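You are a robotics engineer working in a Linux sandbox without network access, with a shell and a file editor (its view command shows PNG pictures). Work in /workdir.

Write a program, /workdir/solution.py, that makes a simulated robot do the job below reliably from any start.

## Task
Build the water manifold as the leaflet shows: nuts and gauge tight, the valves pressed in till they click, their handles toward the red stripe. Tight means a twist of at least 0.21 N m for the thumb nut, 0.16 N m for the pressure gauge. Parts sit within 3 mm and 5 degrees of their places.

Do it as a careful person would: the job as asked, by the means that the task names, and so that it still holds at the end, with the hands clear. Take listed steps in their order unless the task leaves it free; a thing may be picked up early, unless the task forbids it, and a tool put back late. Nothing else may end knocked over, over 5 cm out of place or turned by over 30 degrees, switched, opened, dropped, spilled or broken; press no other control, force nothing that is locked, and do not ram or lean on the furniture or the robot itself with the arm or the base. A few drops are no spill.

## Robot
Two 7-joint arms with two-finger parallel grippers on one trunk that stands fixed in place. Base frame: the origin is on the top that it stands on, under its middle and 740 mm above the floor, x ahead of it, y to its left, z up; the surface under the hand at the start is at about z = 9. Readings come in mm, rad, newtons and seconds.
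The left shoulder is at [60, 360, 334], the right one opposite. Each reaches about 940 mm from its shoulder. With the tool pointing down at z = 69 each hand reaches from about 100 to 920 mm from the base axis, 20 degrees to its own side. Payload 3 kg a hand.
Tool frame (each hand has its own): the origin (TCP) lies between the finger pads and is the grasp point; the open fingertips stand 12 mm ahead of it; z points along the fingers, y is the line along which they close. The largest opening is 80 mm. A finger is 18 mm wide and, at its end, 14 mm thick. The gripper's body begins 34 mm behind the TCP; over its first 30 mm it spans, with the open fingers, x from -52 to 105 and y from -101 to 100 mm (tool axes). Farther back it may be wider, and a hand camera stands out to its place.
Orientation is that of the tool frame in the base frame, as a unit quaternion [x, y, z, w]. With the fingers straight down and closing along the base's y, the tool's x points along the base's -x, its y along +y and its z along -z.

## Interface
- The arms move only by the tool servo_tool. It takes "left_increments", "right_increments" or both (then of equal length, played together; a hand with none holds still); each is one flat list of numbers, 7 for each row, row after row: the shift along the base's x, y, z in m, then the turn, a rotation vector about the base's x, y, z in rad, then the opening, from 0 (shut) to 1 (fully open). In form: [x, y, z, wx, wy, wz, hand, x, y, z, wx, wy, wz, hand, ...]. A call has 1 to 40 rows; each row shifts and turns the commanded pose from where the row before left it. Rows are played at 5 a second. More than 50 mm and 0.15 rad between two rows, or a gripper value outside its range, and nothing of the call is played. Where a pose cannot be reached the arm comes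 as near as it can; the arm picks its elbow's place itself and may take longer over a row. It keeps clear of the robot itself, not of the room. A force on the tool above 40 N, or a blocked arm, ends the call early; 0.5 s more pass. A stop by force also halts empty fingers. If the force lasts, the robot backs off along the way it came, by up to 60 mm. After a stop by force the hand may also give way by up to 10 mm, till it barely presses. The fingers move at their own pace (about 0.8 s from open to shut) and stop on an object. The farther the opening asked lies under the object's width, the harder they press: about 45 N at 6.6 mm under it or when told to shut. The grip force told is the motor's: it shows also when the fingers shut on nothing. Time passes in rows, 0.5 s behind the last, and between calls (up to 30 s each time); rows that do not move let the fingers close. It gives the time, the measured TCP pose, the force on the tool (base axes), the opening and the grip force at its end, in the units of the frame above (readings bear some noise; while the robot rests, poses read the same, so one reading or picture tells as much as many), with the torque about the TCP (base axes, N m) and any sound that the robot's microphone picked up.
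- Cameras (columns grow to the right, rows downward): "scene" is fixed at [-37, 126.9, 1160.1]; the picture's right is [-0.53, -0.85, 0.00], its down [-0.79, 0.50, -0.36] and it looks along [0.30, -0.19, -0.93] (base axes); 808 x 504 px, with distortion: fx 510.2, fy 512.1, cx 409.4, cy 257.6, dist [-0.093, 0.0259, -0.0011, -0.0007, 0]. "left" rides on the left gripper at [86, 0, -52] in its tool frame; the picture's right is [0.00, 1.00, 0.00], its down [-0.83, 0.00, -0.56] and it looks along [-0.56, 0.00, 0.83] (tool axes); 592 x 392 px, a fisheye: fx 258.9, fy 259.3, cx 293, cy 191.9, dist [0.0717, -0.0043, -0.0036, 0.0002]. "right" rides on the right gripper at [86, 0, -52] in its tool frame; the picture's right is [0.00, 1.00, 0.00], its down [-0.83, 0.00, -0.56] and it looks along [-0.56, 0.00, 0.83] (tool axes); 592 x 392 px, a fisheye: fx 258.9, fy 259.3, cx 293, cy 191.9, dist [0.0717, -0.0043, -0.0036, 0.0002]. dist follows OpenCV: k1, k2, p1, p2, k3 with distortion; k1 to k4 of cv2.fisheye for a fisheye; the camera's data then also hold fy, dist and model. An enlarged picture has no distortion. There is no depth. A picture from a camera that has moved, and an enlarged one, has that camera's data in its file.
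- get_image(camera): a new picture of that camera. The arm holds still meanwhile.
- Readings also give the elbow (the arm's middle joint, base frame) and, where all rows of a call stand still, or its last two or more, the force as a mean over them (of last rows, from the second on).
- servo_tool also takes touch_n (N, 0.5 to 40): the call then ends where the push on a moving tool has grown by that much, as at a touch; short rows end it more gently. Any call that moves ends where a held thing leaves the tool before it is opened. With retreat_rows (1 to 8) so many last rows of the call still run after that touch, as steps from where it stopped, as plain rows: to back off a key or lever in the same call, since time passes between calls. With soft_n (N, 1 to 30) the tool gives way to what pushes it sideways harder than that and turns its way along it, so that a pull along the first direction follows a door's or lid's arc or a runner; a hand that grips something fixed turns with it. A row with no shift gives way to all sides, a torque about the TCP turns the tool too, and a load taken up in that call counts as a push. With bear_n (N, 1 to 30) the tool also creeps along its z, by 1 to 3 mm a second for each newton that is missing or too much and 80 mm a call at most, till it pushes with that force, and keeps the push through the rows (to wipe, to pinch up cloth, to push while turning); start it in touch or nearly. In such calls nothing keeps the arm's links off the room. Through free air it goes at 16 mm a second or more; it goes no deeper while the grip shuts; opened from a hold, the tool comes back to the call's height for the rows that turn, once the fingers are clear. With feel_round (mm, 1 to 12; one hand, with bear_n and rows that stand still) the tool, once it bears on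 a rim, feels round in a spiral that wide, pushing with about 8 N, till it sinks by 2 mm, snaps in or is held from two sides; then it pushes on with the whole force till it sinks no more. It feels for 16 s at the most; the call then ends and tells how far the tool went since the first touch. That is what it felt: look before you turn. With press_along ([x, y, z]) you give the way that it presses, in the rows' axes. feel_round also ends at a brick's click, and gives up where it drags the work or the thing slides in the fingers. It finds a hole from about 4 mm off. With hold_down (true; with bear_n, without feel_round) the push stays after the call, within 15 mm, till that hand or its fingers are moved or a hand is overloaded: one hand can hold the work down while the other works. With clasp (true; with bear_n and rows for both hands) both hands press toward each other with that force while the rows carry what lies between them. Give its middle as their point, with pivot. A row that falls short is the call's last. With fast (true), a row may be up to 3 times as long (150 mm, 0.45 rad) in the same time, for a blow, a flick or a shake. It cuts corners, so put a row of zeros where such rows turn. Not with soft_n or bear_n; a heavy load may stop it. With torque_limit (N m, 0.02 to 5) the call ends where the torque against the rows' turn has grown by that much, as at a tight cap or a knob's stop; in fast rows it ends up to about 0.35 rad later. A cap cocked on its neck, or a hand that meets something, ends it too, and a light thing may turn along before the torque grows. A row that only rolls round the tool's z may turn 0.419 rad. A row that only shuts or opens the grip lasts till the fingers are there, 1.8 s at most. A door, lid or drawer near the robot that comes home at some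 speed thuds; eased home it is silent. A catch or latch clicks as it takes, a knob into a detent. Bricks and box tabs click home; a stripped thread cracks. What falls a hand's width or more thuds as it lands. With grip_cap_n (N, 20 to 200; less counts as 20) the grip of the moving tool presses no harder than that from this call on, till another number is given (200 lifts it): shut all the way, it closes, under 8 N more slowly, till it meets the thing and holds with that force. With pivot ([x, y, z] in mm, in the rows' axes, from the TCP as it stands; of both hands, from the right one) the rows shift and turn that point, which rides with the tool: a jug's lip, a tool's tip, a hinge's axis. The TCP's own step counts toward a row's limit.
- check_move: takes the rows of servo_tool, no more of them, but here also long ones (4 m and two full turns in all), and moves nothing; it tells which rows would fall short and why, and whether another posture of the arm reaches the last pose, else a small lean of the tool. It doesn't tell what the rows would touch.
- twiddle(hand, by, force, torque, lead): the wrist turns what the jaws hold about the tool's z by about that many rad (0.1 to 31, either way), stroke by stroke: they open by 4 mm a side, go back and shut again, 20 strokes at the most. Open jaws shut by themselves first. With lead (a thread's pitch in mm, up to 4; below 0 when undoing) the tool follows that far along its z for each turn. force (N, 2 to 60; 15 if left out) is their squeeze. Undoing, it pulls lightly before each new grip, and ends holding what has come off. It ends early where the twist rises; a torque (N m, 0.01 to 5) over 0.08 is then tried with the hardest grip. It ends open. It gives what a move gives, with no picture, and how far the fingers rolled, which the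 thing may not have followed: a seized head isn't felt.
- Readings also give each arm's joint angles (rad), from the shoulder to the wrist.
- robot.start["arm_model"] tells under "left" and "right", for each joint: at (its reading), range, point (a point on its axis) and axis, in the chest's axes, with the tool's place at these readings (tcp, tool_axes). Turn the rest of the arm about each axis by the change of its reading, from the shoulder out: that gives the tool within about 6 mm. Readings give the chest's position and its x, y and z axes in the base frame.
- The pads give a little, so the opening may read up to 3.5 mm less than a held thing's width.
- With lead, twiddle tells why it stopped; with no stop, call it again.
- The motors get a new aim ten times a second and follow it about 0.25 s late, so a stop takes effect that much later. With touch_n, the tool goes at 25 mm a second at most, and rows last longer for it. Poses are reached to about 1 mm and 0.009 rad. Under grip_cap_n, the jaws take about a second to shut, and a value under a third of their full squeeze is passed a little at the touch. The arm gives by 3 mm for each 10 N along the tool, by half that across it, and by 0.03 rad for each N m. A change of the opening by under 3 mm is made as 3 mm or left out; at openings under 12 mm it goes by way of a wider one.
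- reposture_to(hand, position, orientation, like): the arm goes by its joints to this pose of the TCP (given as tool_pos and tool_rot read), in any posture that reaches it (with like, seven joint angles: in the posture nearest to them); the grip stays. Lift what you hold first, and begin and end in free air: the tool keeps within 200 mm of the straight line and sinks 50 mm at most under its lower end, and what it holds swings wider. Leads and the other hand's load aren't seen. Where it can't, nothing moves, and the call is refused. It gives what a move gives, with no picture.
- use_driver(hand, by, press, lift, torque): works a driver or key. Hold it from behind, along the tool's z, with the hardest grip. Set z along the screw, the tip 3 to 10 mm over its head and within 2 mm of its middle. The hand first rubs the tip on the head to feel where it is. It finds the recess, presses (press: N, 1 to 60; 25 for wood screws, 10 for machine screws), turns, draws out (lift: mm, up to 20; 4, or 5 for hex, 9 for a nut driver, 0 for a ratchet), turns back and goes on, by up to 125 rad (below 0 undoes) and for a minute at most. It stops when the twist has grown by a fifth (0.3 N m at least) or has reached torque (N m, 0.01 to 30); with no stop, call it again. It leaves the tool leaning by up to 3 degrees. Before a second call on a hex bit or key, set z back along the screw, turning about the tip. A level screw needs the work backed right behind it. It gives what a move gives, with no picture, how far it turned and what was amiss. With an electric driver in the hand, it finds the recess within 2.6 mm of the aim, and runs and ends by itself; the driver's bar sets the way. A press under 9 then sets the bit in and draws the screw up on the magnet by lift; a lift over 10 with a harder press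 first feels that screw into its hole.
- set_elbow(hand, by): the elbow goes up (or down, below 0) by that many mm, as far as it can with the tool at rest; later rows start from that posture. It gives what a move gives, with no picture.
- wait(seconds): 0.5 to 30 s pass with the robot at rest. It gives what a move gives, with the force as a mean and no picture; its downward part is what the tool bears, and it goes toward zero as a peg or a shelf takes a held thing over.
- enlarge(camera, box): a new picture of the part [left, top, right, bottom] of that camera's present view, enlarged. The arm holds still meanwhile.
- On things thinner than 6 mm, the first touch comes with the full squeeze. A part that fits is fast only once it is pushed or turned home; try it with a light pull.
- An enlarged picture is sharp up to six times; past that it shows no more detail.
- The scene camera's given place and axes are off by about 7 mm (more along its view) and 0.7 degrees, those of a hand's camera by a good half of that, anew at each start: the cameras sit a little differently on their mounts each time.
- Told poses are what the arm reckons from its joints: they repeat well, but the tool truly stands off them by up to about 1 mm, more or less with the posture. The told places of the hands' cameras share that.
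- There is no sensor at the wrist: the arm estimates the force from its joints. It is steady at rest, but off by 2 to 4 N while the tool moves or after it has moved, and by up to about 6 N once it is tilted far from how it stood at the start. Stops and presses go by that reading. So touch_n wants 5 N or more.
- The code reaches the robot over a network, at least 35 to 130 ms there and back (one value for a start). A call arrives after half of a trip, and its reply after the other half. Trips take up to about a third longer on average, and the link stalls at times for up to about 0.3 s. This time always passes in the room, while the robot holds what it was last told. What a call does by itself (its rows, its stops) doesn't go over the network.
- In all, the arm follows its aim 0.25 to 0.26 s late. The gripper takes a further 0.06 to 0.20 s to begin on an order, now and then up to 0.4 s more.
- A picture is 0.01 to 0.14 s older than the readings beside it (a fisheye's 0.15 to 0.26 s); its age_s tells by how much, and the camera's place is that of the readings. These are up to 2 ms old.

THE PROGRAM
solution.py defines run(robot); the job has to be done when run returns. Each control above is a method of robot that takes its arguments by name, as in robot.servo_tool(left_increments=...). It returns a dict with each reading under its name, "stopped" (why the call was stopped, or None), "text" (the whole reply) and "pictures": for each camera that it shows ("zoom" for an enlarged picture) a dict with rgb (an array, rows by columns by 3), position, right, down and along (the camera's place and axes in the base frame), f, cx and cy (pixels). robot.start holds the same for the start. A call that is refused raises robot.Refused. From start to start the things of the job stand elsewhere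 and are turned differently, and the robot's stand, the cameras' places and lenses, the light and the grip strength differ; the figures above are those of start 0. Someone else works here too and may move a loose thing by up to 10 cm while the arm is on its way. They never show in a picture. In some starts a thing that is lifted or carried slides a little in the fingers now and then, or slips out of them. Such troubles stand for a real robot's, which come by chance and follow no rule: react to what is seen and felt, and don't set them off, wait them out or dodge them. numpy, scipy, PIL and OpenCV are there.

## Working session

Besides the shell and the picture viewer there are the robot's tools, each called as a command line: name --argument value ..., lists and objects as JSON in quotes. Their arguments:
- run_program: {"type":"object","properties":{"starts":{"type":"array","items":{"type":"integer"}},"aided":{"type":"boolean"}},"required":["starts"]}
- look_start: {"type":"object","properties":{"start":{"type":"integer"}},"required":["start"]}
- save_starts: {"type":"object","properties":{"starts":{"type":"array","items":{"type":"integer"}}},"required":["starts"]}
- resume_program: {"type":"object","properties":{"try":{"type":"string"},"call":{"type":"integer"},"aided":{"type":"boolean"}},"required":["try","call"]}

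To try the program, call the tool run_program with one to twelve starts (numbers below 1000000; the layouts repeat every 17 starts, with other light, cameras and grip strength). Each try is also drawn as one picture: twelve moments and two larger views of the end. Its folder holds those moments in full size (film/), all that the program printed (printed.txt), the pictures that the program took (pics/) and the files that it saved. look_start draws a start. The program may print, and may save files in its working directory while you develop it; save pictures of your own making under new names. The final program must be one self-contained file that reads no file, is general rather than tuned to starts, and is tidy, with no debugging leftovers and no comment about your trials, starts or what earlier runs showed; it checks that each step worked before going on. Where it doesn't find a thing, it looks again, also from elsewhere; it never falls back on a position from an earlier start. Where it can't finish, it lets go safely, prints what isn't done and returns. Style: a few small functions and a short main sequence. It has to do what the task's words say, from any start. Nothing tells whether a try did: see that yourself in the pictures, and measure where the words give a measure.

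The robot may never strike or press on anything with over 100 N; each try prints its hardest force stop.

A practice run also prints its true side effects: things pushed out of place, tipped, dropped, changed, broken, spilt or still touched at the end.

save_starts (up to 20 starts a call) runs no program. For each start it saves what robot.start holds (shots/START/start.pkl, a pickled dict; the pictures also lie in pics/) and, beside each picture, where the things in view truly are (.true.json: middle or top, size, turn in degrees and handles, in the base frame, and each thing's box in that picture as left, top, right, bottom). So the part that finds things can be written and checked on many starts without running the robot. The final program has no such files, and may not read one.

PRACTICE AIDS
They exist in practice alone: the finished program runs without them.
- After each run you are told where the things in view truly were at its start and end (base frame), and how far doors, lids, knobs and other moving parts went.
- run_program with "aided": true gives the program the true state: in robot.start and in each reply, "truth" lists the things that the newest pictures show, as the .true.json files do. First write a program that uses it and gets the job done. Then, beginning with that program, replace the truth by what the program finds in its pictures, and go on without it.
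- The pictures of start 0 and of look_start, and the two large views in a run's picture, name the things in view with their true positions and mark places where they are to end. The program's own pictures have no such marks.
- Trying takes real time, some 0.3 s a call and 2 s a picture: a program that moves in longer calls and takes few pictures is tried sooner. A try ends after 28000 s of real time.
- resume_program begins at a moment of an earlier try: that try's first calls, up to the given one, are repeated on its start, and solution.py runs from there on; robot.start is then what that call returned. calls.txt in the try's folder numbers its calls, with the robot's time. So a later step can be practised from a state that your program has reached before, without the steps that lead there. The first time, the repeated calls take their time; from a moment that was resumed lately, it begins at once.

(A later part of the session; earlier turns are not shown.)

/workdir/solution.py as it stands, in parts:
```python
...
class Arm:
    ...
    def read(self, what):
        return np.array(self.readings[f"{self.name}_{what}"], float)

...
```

```bash
cd /workdir && cat src/geom.py src/shapes.py src/view.py src/kin.py
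```

```text
"""Build the water manifold: bars, straps, nuts, gauge, then the valves with their handles toward the red stripe.

The hand cameras find the things by their shapes and colours. Each part is picked up, passed to the other hand where
its grasp does not suit its place, put in under a light touch, fastened, and looked at before the next one follows.
"""
import collections
import contextlib
import dataclasses
import functools
import itertools
import math
import re

import cv2
import numpy as np
from numpy.linalg import inv, norm
from scipy import ndimage
from scipy.optimize import least_squares
from scipy.spatial import ConvexHull
from scipy.spatial.transform import Rotation

# ---------------------------------------------------------------- poses (4x4, mm)

X, Y, Z = np.eye(3)


def pose(p=(0, 0, 0), turn=(0, 0, 0)):
    """Pose from a position and a rotation vector or matrix."""
    T = np.eye(4)
    turn = np.asarray(turn, float)
    T[:3, :3] = turn if turn.ndim == 2 else cv2.Rodrigues(turn.copy())[0]
    T[:3, 3] = p
    return T


def shift(x=0.0, y=0.0, z=0.0):
    return pose((x, y, z))


def spin(axis, angle):
    return pose(turn=np.asarray(axis) * angle)


def shifts(points):
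    return np.eye(4) + np.pad(np.asarray(points, float)[:, :, None], ((0, 0), (0, 1), (3, 0)))


def apply(T, points):
    return np.asarray(points, float) @ T[:3, :3].T + T[:3, 3]


def rotvec(T):
    return Rotation.from_matrix(T[:3, :3]).as_rotvec()


def unit(v):
    return v / np.maximum(norm(v, axis=-1, keepdims=True), 1e-9)


def heading(v):
    return math.atan2(v[1], v[0])


def apart(A, B):
    """Distance (mm) and angle (rad) between two poses."""
    return norm(A[:3, 3] - B[:3, 3]), norm(rotvec(inv(A) @ B))


# ---------------------------------------------------------------- shapes


class Solid:
    """A convex piece of a thing, of one colour."""

    def __init__(self, colour, points):
        self.colour, self.hull = colour, ConvexHull(points)
        self.points = self.hull.points[self.hull.vertices]
        bounds = [(*way, -(self.points @ way).max()) for way in (X, Y, Z, -X, -Y, -Z)]
        self.planes = np.unique(np.vstack([self.hull.equations, bounds]).round(4), axis=0)
        self.centre = self.points.mean(0)
        self.radius = norm(self.points - self.centre, axis=1).max()

    def height(self, points):
        """How far the points stand over each face."""
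        return points @ self.planes[:, :3].T + self.planes[:, 3]

    def entry(self, eye, rays):
        """How far along each ray the solid begins (inf: missed)."""
        speed = rays @ self.planes[:, :3].T
        t = -self.height(eye) / np.where(np.abs(speed) < 1e-9, 1e-9, speed)
        near, far = np.where(speed < 0, t, 0).max(1), np.where(speed >= 0, t, np.inf).min(1)
        return np.where(near < far, near, np.inf)

    def outline(self, eye, step):
        """Points on the outline as seen from eye, and the outward directions there."""
        front = self.hull.equations @ [*eye, 1] > 0
        face, corner = np.nonzero(front[:, None] & ~front[self.hull.neighbors])
        a, b = (self.hull.points[self.hull.simplices[face, (corner + k) % 3]] for k in (1, 2))
        out = np.cross(b - a, unit((a + b) / 2 - eye))
        lengths = norm(out, axis=1) + 1e-9
        ends = np.cumsum(lengths)
        s = np.arange(step / 2, lengths.sum(), step)
        i = np.searchsorted(ends, s)
        points = b[i] + (a - b)[i] * ((ends[i] - s) / lengths[i])[:, None]
        return points, unit(out[i]) * np.sign(((points - self.centre) * out[i]).sum(1, keepdims=True))


def box(colour, x, y, z, bevel=0.0):
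    corners = np.array(list(itertools.product(x, y, z)), float)
    inward = np.sign(corners.mean(0) - corners) * bevel
    return Solid(colour, np.vstack([corners + inward * (1 - axis) for axis in np.eye(3)]))


def mirrored(points, sides=(1,)):
    """A plain solid from its corners on the +y side."""
    return Solid(None, [(sx * x, sy * y, z) for x, y, z in points for sx in sides for sy in (1, -1)])


def rod(colour, width, span, at=(0, 0), along=2, bevel=0.0, sides=28):
    angles = np.arange(sides) * 2 * np.pi / sides
    rings = [(width / 2, span[0] + bevel), (width / 2, span[1] - bevel),
             (width / 2 - bevel, span[0]), (width / 2 - bevel, span[1])]
    points = [(at[0] + r * np.cos(a), at[1] + r * np.sin(a), h) for r, h in rings for a in angles]
    return Solid(colour, np.roll(points, along + 1, axis=1))


def gaps(shape, poses, things, far=60.0):
    """The room (mm, at most far) between a shape at each of its poses and the things."""
    poses = np.asarray(poses).reshape(-1, 4, 4)
    room, centres, radii = np.full(len(poses), float(far)), np.array([a.centre for a in shape]), [a.radius for a in shape]
    for solids, T in things:
        M = inv(T) @ poses
        places = centres @ M[:, :3, :3].swapaxes(1, 2) + M[:, None, :3, 3]
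        for b in solids:
            close = b.height(places).max(-1) - radii < room[:, None]
            for k in np.flatnonzero(close.any(0)):
                a, near = shape[k], close[:, k]
                R, t = M[near, :3, :3], M[near, None, :3, 3]
                split = np.maximum(b.height(a.points @ R.swapaxes(1, 2) + t).min(1).max(1),
                                   a.height((b.points - t) @ R).min(1).max(1))
                room[near] = np.minimum(room[near], split)
    return room


@functools.cache
def hand_shape(gap, back=0):
    """Fingers, body, camera and wrist in the tool frame, with the space they pass as they draw back that far."""
    profile = [(9, 0, 12), (9, 14, 12), (9, 14, -2), (11, 0, -34), (11, 27, -34)]
    shape = [Solid(None, [(sx * x, sy * (gap / 2 + y), z) for x, y, z in profile for sx in (1, -1)]) for sy in (1, -1)]
    shape += [mirrored([(17, 98, -34), (21, 102, -42), (24, 102, -160), (44, 20, -160)], (1, -1)),
              mirrored([(20, 15, -104), (70, 15, -62), (92, 15, -48), (103, 15, -48), (114, 15, -72), (94, 15, -90)]),
              box(None, (-53, -20), (-19, 19), (-100, -45), 1), rod(None, 100, (-260, -108), sides=12)]
    return [Solid(None, np.vstack([solid.points, solid.points - back * Z])) for solid in shape]


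def bar_shape(colour):
    shape = [box(colour, (-14.6, 14.6), (-160, 159.5), (0.2, 29.7), 0.6),
             rod("brass", 26.2, (159.5, 167.5), (15, 0), 1), rod("brass", 20.6, (167.5, 185.2), (15, 0), 1, 0.7)]
    shape += [box(colour, (-18.5, 18.5), (y - 3, y + 3), (0.2, 30.8), 0.4) for y in (-118.7, 118.7)]
    for y in PORTS:
        shape += [rod(colour, 28, (29.7, 45), (0, y), bevel=0.5), rod("bore", 15.9, (44.9, 45.05), (0, y))]
    if colour == "blue":
        shape += [rod("brass", 24.6, (29.7, 45.3), (0, GAUGE_PORT), bevel=0.5),
                  rod("bore", 12.2, (45.2, 45.35), (0, GAUGE_PORT))]
    return shape


def valve_shape(colour):
    return [rod("brass", 15.3, (0, 14.7), bevel=1), rod("brass", 24.8, (14.7, 19)),
            box(colour, (-11.7, 11.7), (-11.7, 11.7), (19, 50.5), 1.2), rod(colour, 21.6, (50.5, 66.8), bevel=1),
            rod("pale", 18.7, (66.8, 67)), rod(colour, 10, (67, 67.05)), rod("brass", 8.5, (11.7, 18), (0, 35), 0),
            box("cream", (17.8, 24), (-6, 6), (19.7, 54.6), 1.3)]


def plate_shape():
    """x runs from the red stripe to the blue one, y toward the inlets."""
    shape = [box("grey", (-103, 103), (-190, 190), (0, 18)),
             box("blue", (70.2, 91.8), (-19.8, 109.8), (18, 18.1)), box("red", (-91.8, -70.2), (-19.8, 109.8), (18, 18.1))]
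    for y in STUDS:
        span = (y - 11.8, y + 11.8)
        shape += [box("dark", x, span, (18, top), 0.6) for x, top in
                  [((-69.8, 69.8), 26.2), ((-29.1, 29.1), 43.7), ((61, 69.7), 43.7), ((-69.7, -61), 43.7)]]
        shape.append(rod("pale", 8.2, (43.7, 79.5), (0, y), bevel=1))
    return shape


LENS = [Solid(None, [(86, y, -52) for y in (-15, 15)] + [(x, y, z) for x, z in ((80, -26), (60, -42)) for y in (-20, 20)])]
STUDS, PORTS, GAUGE_PORT = (135.0, -135.0), (91.8, 35.8, -20.2), -83.3
PLATE = plate_shape()
STRAP = [box("pale", (-67.8, 67.8), (-12, 12), (16.8, 16.9)), box("pale", (-61.8, 61.8), (-12, 12), (8.8, 8.9)),
         box("steel", (-67.8, 67.8), (-12, 12), (8.9, 16.8)), rod("bore", 9.4, (8.75, 16.95)),
         box("steel", (61.8, 67.8), (-12, 12), (0, 8.9)), box("steel", (-67.8, -61.8), (-12, 12), (0, 8.9))]
NUT = [rod("brass", 17, (0, 7)), rod("dark", 31.3, (7, 18.9), bevel=0.3)]
GAUGE = [rod("brass", 11.5, (0, 8)), rod("brass", 20, (8, 19.5)), rod("pale", 49, (19.5, 19.6)),
         rod("chrome", 50, (19.6, 41.7)), rod("pale", 49.4, (41.7, 41.8))]
BLOCK = [box("brown", (-108, 108), (-108, 108), (0, 20))]
LEAFLET = [Solid("print", [(x, y, z) for x, z in [(0, 0), (134, 265), (193, 0)] for y in (-210, 210)])]
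TABLE = [box("wood", (-2000, 2000), (-2000, 2000), (-100, 0))]
WALLS = [box(None, (480, 900), (-2000, 2000), (0, 1500)), box(None, (-1000, 900), (-1200, -808), (0, 1500)),
         box(None, (140, 900), (-2000, 2000), (730, 1500)), box(None, (-1000, 900), (-2000, 2000), (940, 1500)),
         box(None, (-1000, 900), (-1200, -745), (0, 3)), box(None, (-1000, 900), (745, 2000), (0, 3))]
POLE = [rod(None, 104, (0, 90), sides=12), box(None, (-120, 72), (-36, 36), (90, 122)),
        mirrored([(28, 36, 122), (-120, 36, 122), (-70, 36, 870), (-200, 36, 870)]), box(None, (-200, -40), (-90, 90), (870, 1000))]
FOOT = [Solid(None, np.vstack([rod(None, 148, (0, 20), sides=16).points, rod(None, 120, (20, 140), sides=16).points])),
        mirrored([(-155, 70, 0), (-155, 70, 90), (-15, 96, 0), (-15, 96, 25), (-60, 96, 25), (0, 60, 140)]),
        rod(None, 120, (140, 390), sides=16)]


# ---------------------------------------------------------------- pictures

TONES = {"red": (162, 52, 47), "blue": (57, 92, 137), "brass": (182, 142, 57), "pale": (207, 200, 192),
         "dark": (67, 65, 64), "brown": (132, 102, 72), "bore": (32, 32, 34), "print": (200, 195, 188),
         "cream": (207, 200, 192), "grey": (142, 142, 138), "wood": (202, 177, 132), "steel": (150, 130, 100)}


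class View:
    """One picture with the pose of its camera."""

    def __init__(self, picture, mount=np.eye(4)):
        axes = np.array([picture["right"], picture["down"], picture["along"]]).T
        self.told = pose(picture["position"], Rotation.from_matrix(axes).as_matrix())
        self.T = self.told @ mount
        self.rgb = picture["rgb"]
        self.soft = cv2.GaussianBlur(self.rgb.astype(np.float32), (0, 0), 0.8) + 12
        self.f = np.array([picture["f"], picture.get("fy", picture["f"])])
        self.centre = np.array([picture["cx"], picture["cy"]])
        self.dist = picture["dist"] if picture.get("model") == "fisheye" else None

    def bend(self, angle):
        """Image radius, in focal lengths, of a ray this far off the axis."""
        if self.dist is None:
            return np.tan(np.minimum(angle, 1.5))
        return angle * np.polyval([*self.dist[::-1], 1], np.minimum(angle, 1.5) ** 2)

    def project(self, points, camera=None):
        p = apply(inv(self.T if camera is None else camera), points)
        r = np.hypot(p[..., 0], p[..., 1]) + 1e-9
        return self.centre + self.f * p[..., :2] * (self.bend(np.arctan2(r, p[..., 2])) / r)[..., None]

    def rays(self, pixels):
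        q = (np.asarray(pixels, float) - self.centre) / self.f
        angles = np.linspace(0, 1.5, 1500)
        angle = np.interp(norm(q, axis=-1), self.bend(angles), angles)[..., None]
        return np.concatenate([unit(q) * np.sin(angle), np.cos(angle)], -1) @ self.T[:3, :3].T

    def inside(self, pixels, margin=2):
        return ((pixels > margin) & (pixels < np.array(self.rgb.shape[1::-1]) - margin - 1)).all(-1)

    def sample(self, image, pixels):
        return cv2.remap(image, pixels.astype(np.float32), None, cv2.INTER_LINEAR, borderMode=cv2.BORDER_REPLICATE)


def first_hit(things, eye, rays):
    """The depth and the solid that each ray meets first; eye is one point, or one for each ray."""
    depth, met = np.full(len(rays), np.inf), np.full(len(rays), None)
    for solids, T in things:
        origins, ways = np.broadcast_arrays(apply(inv(T), eye), rays @ T[:3, :3])
        for solid in solids:
            towards = solid.centre - origins
            i = np.flatnonzero((towards ** 2).sum(1) - (towards * ways).sum(1) ** 2 < solid.radius ** 2)
            if len(i):
                entry = solid.entry(origins[i], ways[i])
                nearer = entry < depth[i]
                depth[i[nearer]], met[i[nearer]] = entry[nearer], solid
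    return depth, met


def visible_outline(view, shape, T, others, step):
    """Outline points that nothing hides, their outward directions, and how the colour changes there (nan: unknown)."""
    eye, things = view.T[:3, 3], [(shape, T), *others]
    rims = [(solid, *solid.outline(apply(inv(T), eye), step)) for solid in shape if solid.colour != "steel"]
    points, out = (np.vstack([rim[k] for rim in rims]) for k in (1, 2))
    owner, depth = np.concatenate([[rim[0]] * len(rim[1]) for rim in rims]), norm(apply(T, points) - eye, axis=1)
    (near, on), (next_to, beside) = (first_hit(things, eye, unit(apply(T, points + side * out) - eye)) for side in (-0.2, 1))
    own, shown, other = (np.array([solid and solid.colour or "" for solid in solids]) for solids in (owner, on, beside))
    keep = (view.inside(view.project(apply(T, points)), 4) & ((on == owner) | (near > depth - 1) & (shown == own))
            & (next_to > depth + np.where(other == "", 25, -8)) & (own != other))
    change = np.subtract(*(np.log([TONES.get(c, (np.nan,) * 3) for c in colours[keep]]).reshape(-1, 3) for colours in (own, other)))
    return points[keep], out[keep], unit(change - 0.7 * change.mean(1, keepdims=True))


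def find_edges(view, shape, T, others, reach, step):
    """For each outline point the nearby place in the picture where its colour ends."""
    points, out, change = visible_outline(view, shape, T, others, step)
    if not len(points):
        return points, np.zeros((0, 2)), np.zeros((0, 2)), np.zeros(0)
    pixels = view.project(apply(T, points))
    per_mm = view.project(apply(T, points + out)) - pixels
    scale = norm(per_mm, axis=1)
    n = int(np.clip(reach * np.median(scale), 3, 40)) + 3
    offsets = np.arange(-n, n + 1)
    lines = view.sample(view.soft, pixels[:, None] + offsets[None, :, None] * unit(per_mm)[:, None])
    slopes = np.gradient(np.log(lines), axis=1)
    fall = np.where(np.isnan(change[:, :1]), norm(slopes - 0.7 * slopes.mean(2, keepdims=True), axis=2),
                    -np.einsum("ijk,ik->ij", slopes, change))
    best = (fall * (1 - 0.5 * (offsets / n) ** 2))[:, 3:-3].argmax(1) + 3
    rows, about = np.arange(len(best))[:, None], best[:, None] + np.arange(-3, 4)
    steps = np.abs(np.diff(lines[rows, about], axis=1)).sum(2) ** 2 + 1e-6
    place = offsets[best] + steps @ np.arange(-2.5, 3) / steps.sum(1)
    a, b, c = fall[rows, about[:, 2:5]].T
    weight = np.clip((b - 0.006) / 0.02, 0, 1) * (b >= np.maximum(a, c))
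    return points, pixels + place[:, None] * unit(per_mm), per_mm / scale[:, None] ** 2, weight


def misfit(view, edges, T, camera=None):
    """How far (mm) each outline point lies from the edge that was found for it."""
    points, pixels, normal, _ = edges
    return ((view.project(apply(T, points), camera) - pixels) * normal).sum(1)


# ---------------------------------------------------------------- kinematics

LEAN_BACK = 0.95


class Chain:
    """The joints of one arm."""

    def __init__(self, model, chest):
        self.at, self.axis = np.array(model["at"]), unit(np.array(model["axis"]) @ chest[:3, :3].T)
        self.point = apply(chest, model["point"])
        self.low, self.high = (np.array(model["range"]) + (0.03, -0.03)).T
        self.low[1] = max(self.low[1], -LEAN_BACK)
        self.tool = chest @ pose(model["tcp"], Rotation.from_matrix(np.array(model["tool_axes"]).T).as_matrix())
        self.rest = np.array([0, 0, 0, 2.1, 0, 1.0, (self.low[6] + self.high[6]) / 2])
        self.shunned = collections.deque(maxlen=10)

    def forward(self, q):
        """Tool poses, joint places and joint axes for rows of joint angles."""
        T = np.tile(np.eye(4), (len(q), 1, 1))
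        points, axes = [], []
        for axis, point, angle in zip(self.axis, self.point, (q - self.at).T):
            points.append(T[:, :3, :3] @ point + T[:, :3, 3])
            axes.append(T[:, :3, :3] @ axis)
            step = np.tile(np.eye(4), (len(q), 1, 1))
            step[:, :3, :3] = Rotation.from_rotvec(angle[:, None] * axis).as_matrix()
            step[:, :3, 3] = point - step[:, :3, :3] @ point
            T = T @ step
        return T @ self.tool, np.stack(points, 1), np.stack(axes, 1)

    def follow(self, goals, q, rounds=40):
        """Joint angles near q that reach the goals, and whether they do."""
        q = np.clip(q, self.low, self.high)
        for k in range(rounds + 1):
            T, points, axes = self.forward(q)
            turn = Rotation.from_matrix(goals[:, :3, :3] @ T[:, :3, :3].swapaxes(1, 2)).as_rotvec()
            error = np.hstack([(goals - T)[:, :3, 3] / 400, turn])
            if k == rounds:
                return q, np.abs(error).max(1) < 0.003
            J = np.concatenate([np.cross(axes, T[:, None, :3, 3] - points) / 400, axes], 2).swapaxes(1, 2)
            room = np.clip(np.stack([q - self.low, self.high - q]) + 0.08, 0, 0.6)
            ease = (k < rounds - 8) * np.clip(
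                (self.rest - q) * [.02, 0, .15, 0, .05, 0, .02] + 0.03 * (1 / room[0] - 1 / room[1]), -0.3, 0.3)
            wanted = error[..., None] - J @ ease[..., None]
            move = ease + (J.swapaxes(1, 2) @ np.linalg.solve(J @ J.swapaxes(1, 2) + 1e-3 * np.eye(6), wanted))[..., 0]
            q = np.clip(q + move / np.maximum(1, np.abs(move).max(1, keepdims=True) / 0.4), self.low, self.high)

    def strain(self, q):
        """How awkward a posture is: far from rest, near a limit, or with the elbow or the wrist nearly straight."""
        room = np.minimum(q - self.low, self.high - q)
        return ((q - self.rest) ** 2 @ [.1, .1, .3, .1, .15, .1, .05] + (np.maximum(0.3 - room, 0) ** 2).sum(-1) * 25
                + np.maximum(1.1 - q[..., 3], 0) ** 2 * 50 + np.maximum(0.3 - q[..., 5], 0) * 8)

    def doubtful(self, q):
        """The added cost of swinging to a posture: it may fold the wrist onto the shoulder, or have failed lately."""
        fold = q[..., 3] + np.maximum(0.2 * np.abs(np.sin(q[..., 2])), 0.17 * (q[..., 5] < 0))
        return (np.interp(fold, (2.93, 3.0, 3.001), (0, 1.5, 25))
                + sum(np.where(np.abs(q - shunned)[..., :4].max(-1) < 0.1, np.inf, 0) for shunned in self.shunned))

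    def postures(self, goals):
        """For each goal the postures that reach it, at many rolls of the last joint (nan: none)."""
        (tool,), (points,), (axes,) = self.forward(np.zeros((1, 7)))
        signs, roll = axes.sum(1).round(), np.linspace(self.low[6], self.high[6], 48)
        unroll = np.array([tool[:3, :3] @ apply(spin(-axes[6], angle), np.eye(3)).T for angle in roll])
        R = goals[:, None, :3, :3] @ unroll
        wrist = goals[:, None, :3, 3] + R @ (points[5] - points[6]) + (goals[:, None, :3, :3] @ ((points[6] - tool[:3, 3]) @ tool[:3, :3]))
        x, y, z = np.einsum("nkij,nki->jnk", R, points[1] - wrist)
        upper, lower = (points[[1, 5]] - points[3]) @ [1, 0, 1j]
        with np.errstate(invalid="ignore"):
            elbow = np.angle(lower / upper) % (2 * np.pi) - np.arccos(
                (abs(upper) ** 2 + abs(lower) ** 2 - x * x - y * y - z * z) / abs(2 * upper * lower))
            back = upper * np.exp(1j * elbow) - lower
            across = np.sqrt(back.real ** 2 - y * y) * np.array([1, -1])[:, None, None]
        twist, tip = np.angle(back.real * (across - 1j * y)), np.angle((x + 1j * z) * (across - 1j * back.imag) / 1j) + np.pi / 2
        forearm = np.nan_to_num(np.stack(np.broadcast_arrays(elbow, twist, tip), -1))
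        R = R @ Rotation.from_euler("YZY", forearm.reshape(-1, 3)).inv().as_matrix().reshape(*twist.shape, 3, 3)
        q = [np.stack(np.broadcast_arrays(np.arctan2(s * R[..., 1, 2], s * R[..., 0, 2]), s * np.arccos(R[..., 2, 2].clip(-1, 1)),
                                          np.arctan2(s * R[..., 2, 1], -s * R[..., 2, 0]), elbow, twist, tip, roll * signs[6]), -1)
             for s in (1, -1)]
        return np.concatenate(np.concatenate(q), 1) * signs

    def solve(self, goals):
        """The easiest posture for each goal and its strain (inf: out of reach)."""
        goals = np.array(goals).reshape(-1, 4, 4)
        q = self.postures(goals)
        strain = np.where(((q >= self.low) & (q <= self.high)).all(2), self.strain(q) + self.doubtful(q), np.inf)
        q, strain = np.nan_to_num(q[np.arange(len(q)), strain.argmin(1)]), strain.min(1)
        eased, reached = self.follow(goals, q, 16)
        less = np.where(reached, self.strain(eased) + self.doubtful(eased), np.inf)
        return np.where((less < strain)[:, None], eased, q), np.minimum(less, strain)

    def links(self, q):
        """Centres of balls that enclose the arm: two at the shoulder, three to the elbow, four to the wrist, then its bulges."""
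        T, points, axes = self.forward(q)
        shoulder, elbow, wrist = points[:, 1], points[:, 3], points[:, 5]
        _, across, upper, hinge, fore, inward, _ = axes.swapaxes(0, 1) * -np.sign(self.point[0, 1])
        return np.stack([*(shoulder + k * across for k in (-75, 75)), *(shoulder + (elbow - shoulder) * k for k in (.3, .65, 1)),
                         *(elbow + (wrist - elbow) * k for k in (.25, .5, .75, 1)), T[:, :3, 3] - 205 * T[:, :3, 2],
                         shoulder + 200 * upper, elbow - 50 * hinge, elbow + 50 * hinge,
                         wrist - 260 * fore, wrist - 100 * fore + 50 * inward, wrist + 65 * inward], 1)

    def tools(self, q):
        return self.forward(q)[0]
```

```bash
cd /workdir && python3 - <<'E'
import ast,builtins,symtable,re
src=open('solution.py').read()
g={}; exec(compile(src,'solution','exec'),g)
def walk(t):
    for s in t.get_symbols():
        if s.is_global() and s.is_referenced() and s.get_name() not in g and not hasattr(builtins,s.get_name()): print('undefined',s.get_name(),t.get_name())
        if t.get_type()=='function' and s.is_local() and s.is_assigned() and not s.is_referenced() and s.get_name()!='_' and not any(s.get_name() in [x.get_name() for x in c.get_symbols()] for c in t.get_children()): print('unused',s.get_name(),t.get_name())
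    for c in t.get_children(): walk(c)
walk(symtable.symtable(src,'s','exec'))
for n in g:
    if not n.startswith('__') and len(re.findall(r'\b'+n+r'\b',src))<2: print('unused global',n)
print(max(map(len,src.split('\n'))), re.findall(r'open\(|pickle|#[^-\n]*$',src,re.M))
E
tail -45 solution.py
```

```text
undefined y top
undefined x top
undefined z top
undefined k top
unused inward box
unused angles rod
unused profile hand_shape
unused sy hand_shape
unused span plate_shape
unused k genexpr
unused colour covered
unused held things
unused folds park
unused sight viewpoints
unused middle rest_poses
unused lowest rest_poses
unused judged search
unused mount misfits
unused T misfits
unused direct prospects
unused upright prospects
unused leans touchings
unused q over_free_spot
unused slack deviation
unused global run
144 []
            grip_again(cell, part, goals)
        else:
            part.step = None
        raise Trouble(f"the {kind.name} did not sit in its place")
    part.T, _ = square_up(part, goals)


STEPS = [Step("blue bar", "plate", shift(45, 0, 26.2), 18), Step("red bar", "plate", shift(-45, 0, 26.2), 18),
         *(Step("strap", "plate", shift(0, y, 47.2), 24) for y in STUDS),
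         *(Step("nut", "plate", shift(0, y, 64), 16, 8, functools.partial(screw, 0.33, 0.4)) for y in STUDS),
         Step("gauge", "blue bar", shift(0, GAUGE_PORT, 37.8), 8, 4.5, functools.partial(screw, 0.27, 0)),
         *(Step(f"{colour} valve", f"{colour} bar", pose((0, y, 30.8), Z * np.pi), 15, 7, press)
           for colour in ("blue", "red") for y in PORTS)]


def persist(cell, action, *arguments):
    """Try an action till it works, fifteen times at most."""
    for arm in cell.arms:
        arm.chain.shunned.clear()
    for attempt in range(15):
        try:
            return action(cell, *arguments)
        except Trouble as trouble:
            print(f"Trouble: {trouble}")
            with contextlib.suppress(Trouble):
                recover(cell, keep=attempt % 3 < 2)
    raise Trouble("given up")


def run(robot):
    cell, todo = Cell(robot), list(STEPS)
    with contextlib.suppress(Trouble):
        survey(cell)
        seek_missing(cell, cell.plate.T[:3, 3])
        while todo:
            persist(cell, install, todo[0])
            todo.pop(0)
    for arm in cell.arms:
        with contextlib.suppress(Trouble):
            recover(cell, keep=False)
        with contextlib.suppress(Trouble):
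            if arm.load:
                set_down(arm)
            park(cell, arm, [cell.other(arm).q])
    print("Not done: " + ", ".join(step.name for step in todo) if todo else "The manifold is built.")
```

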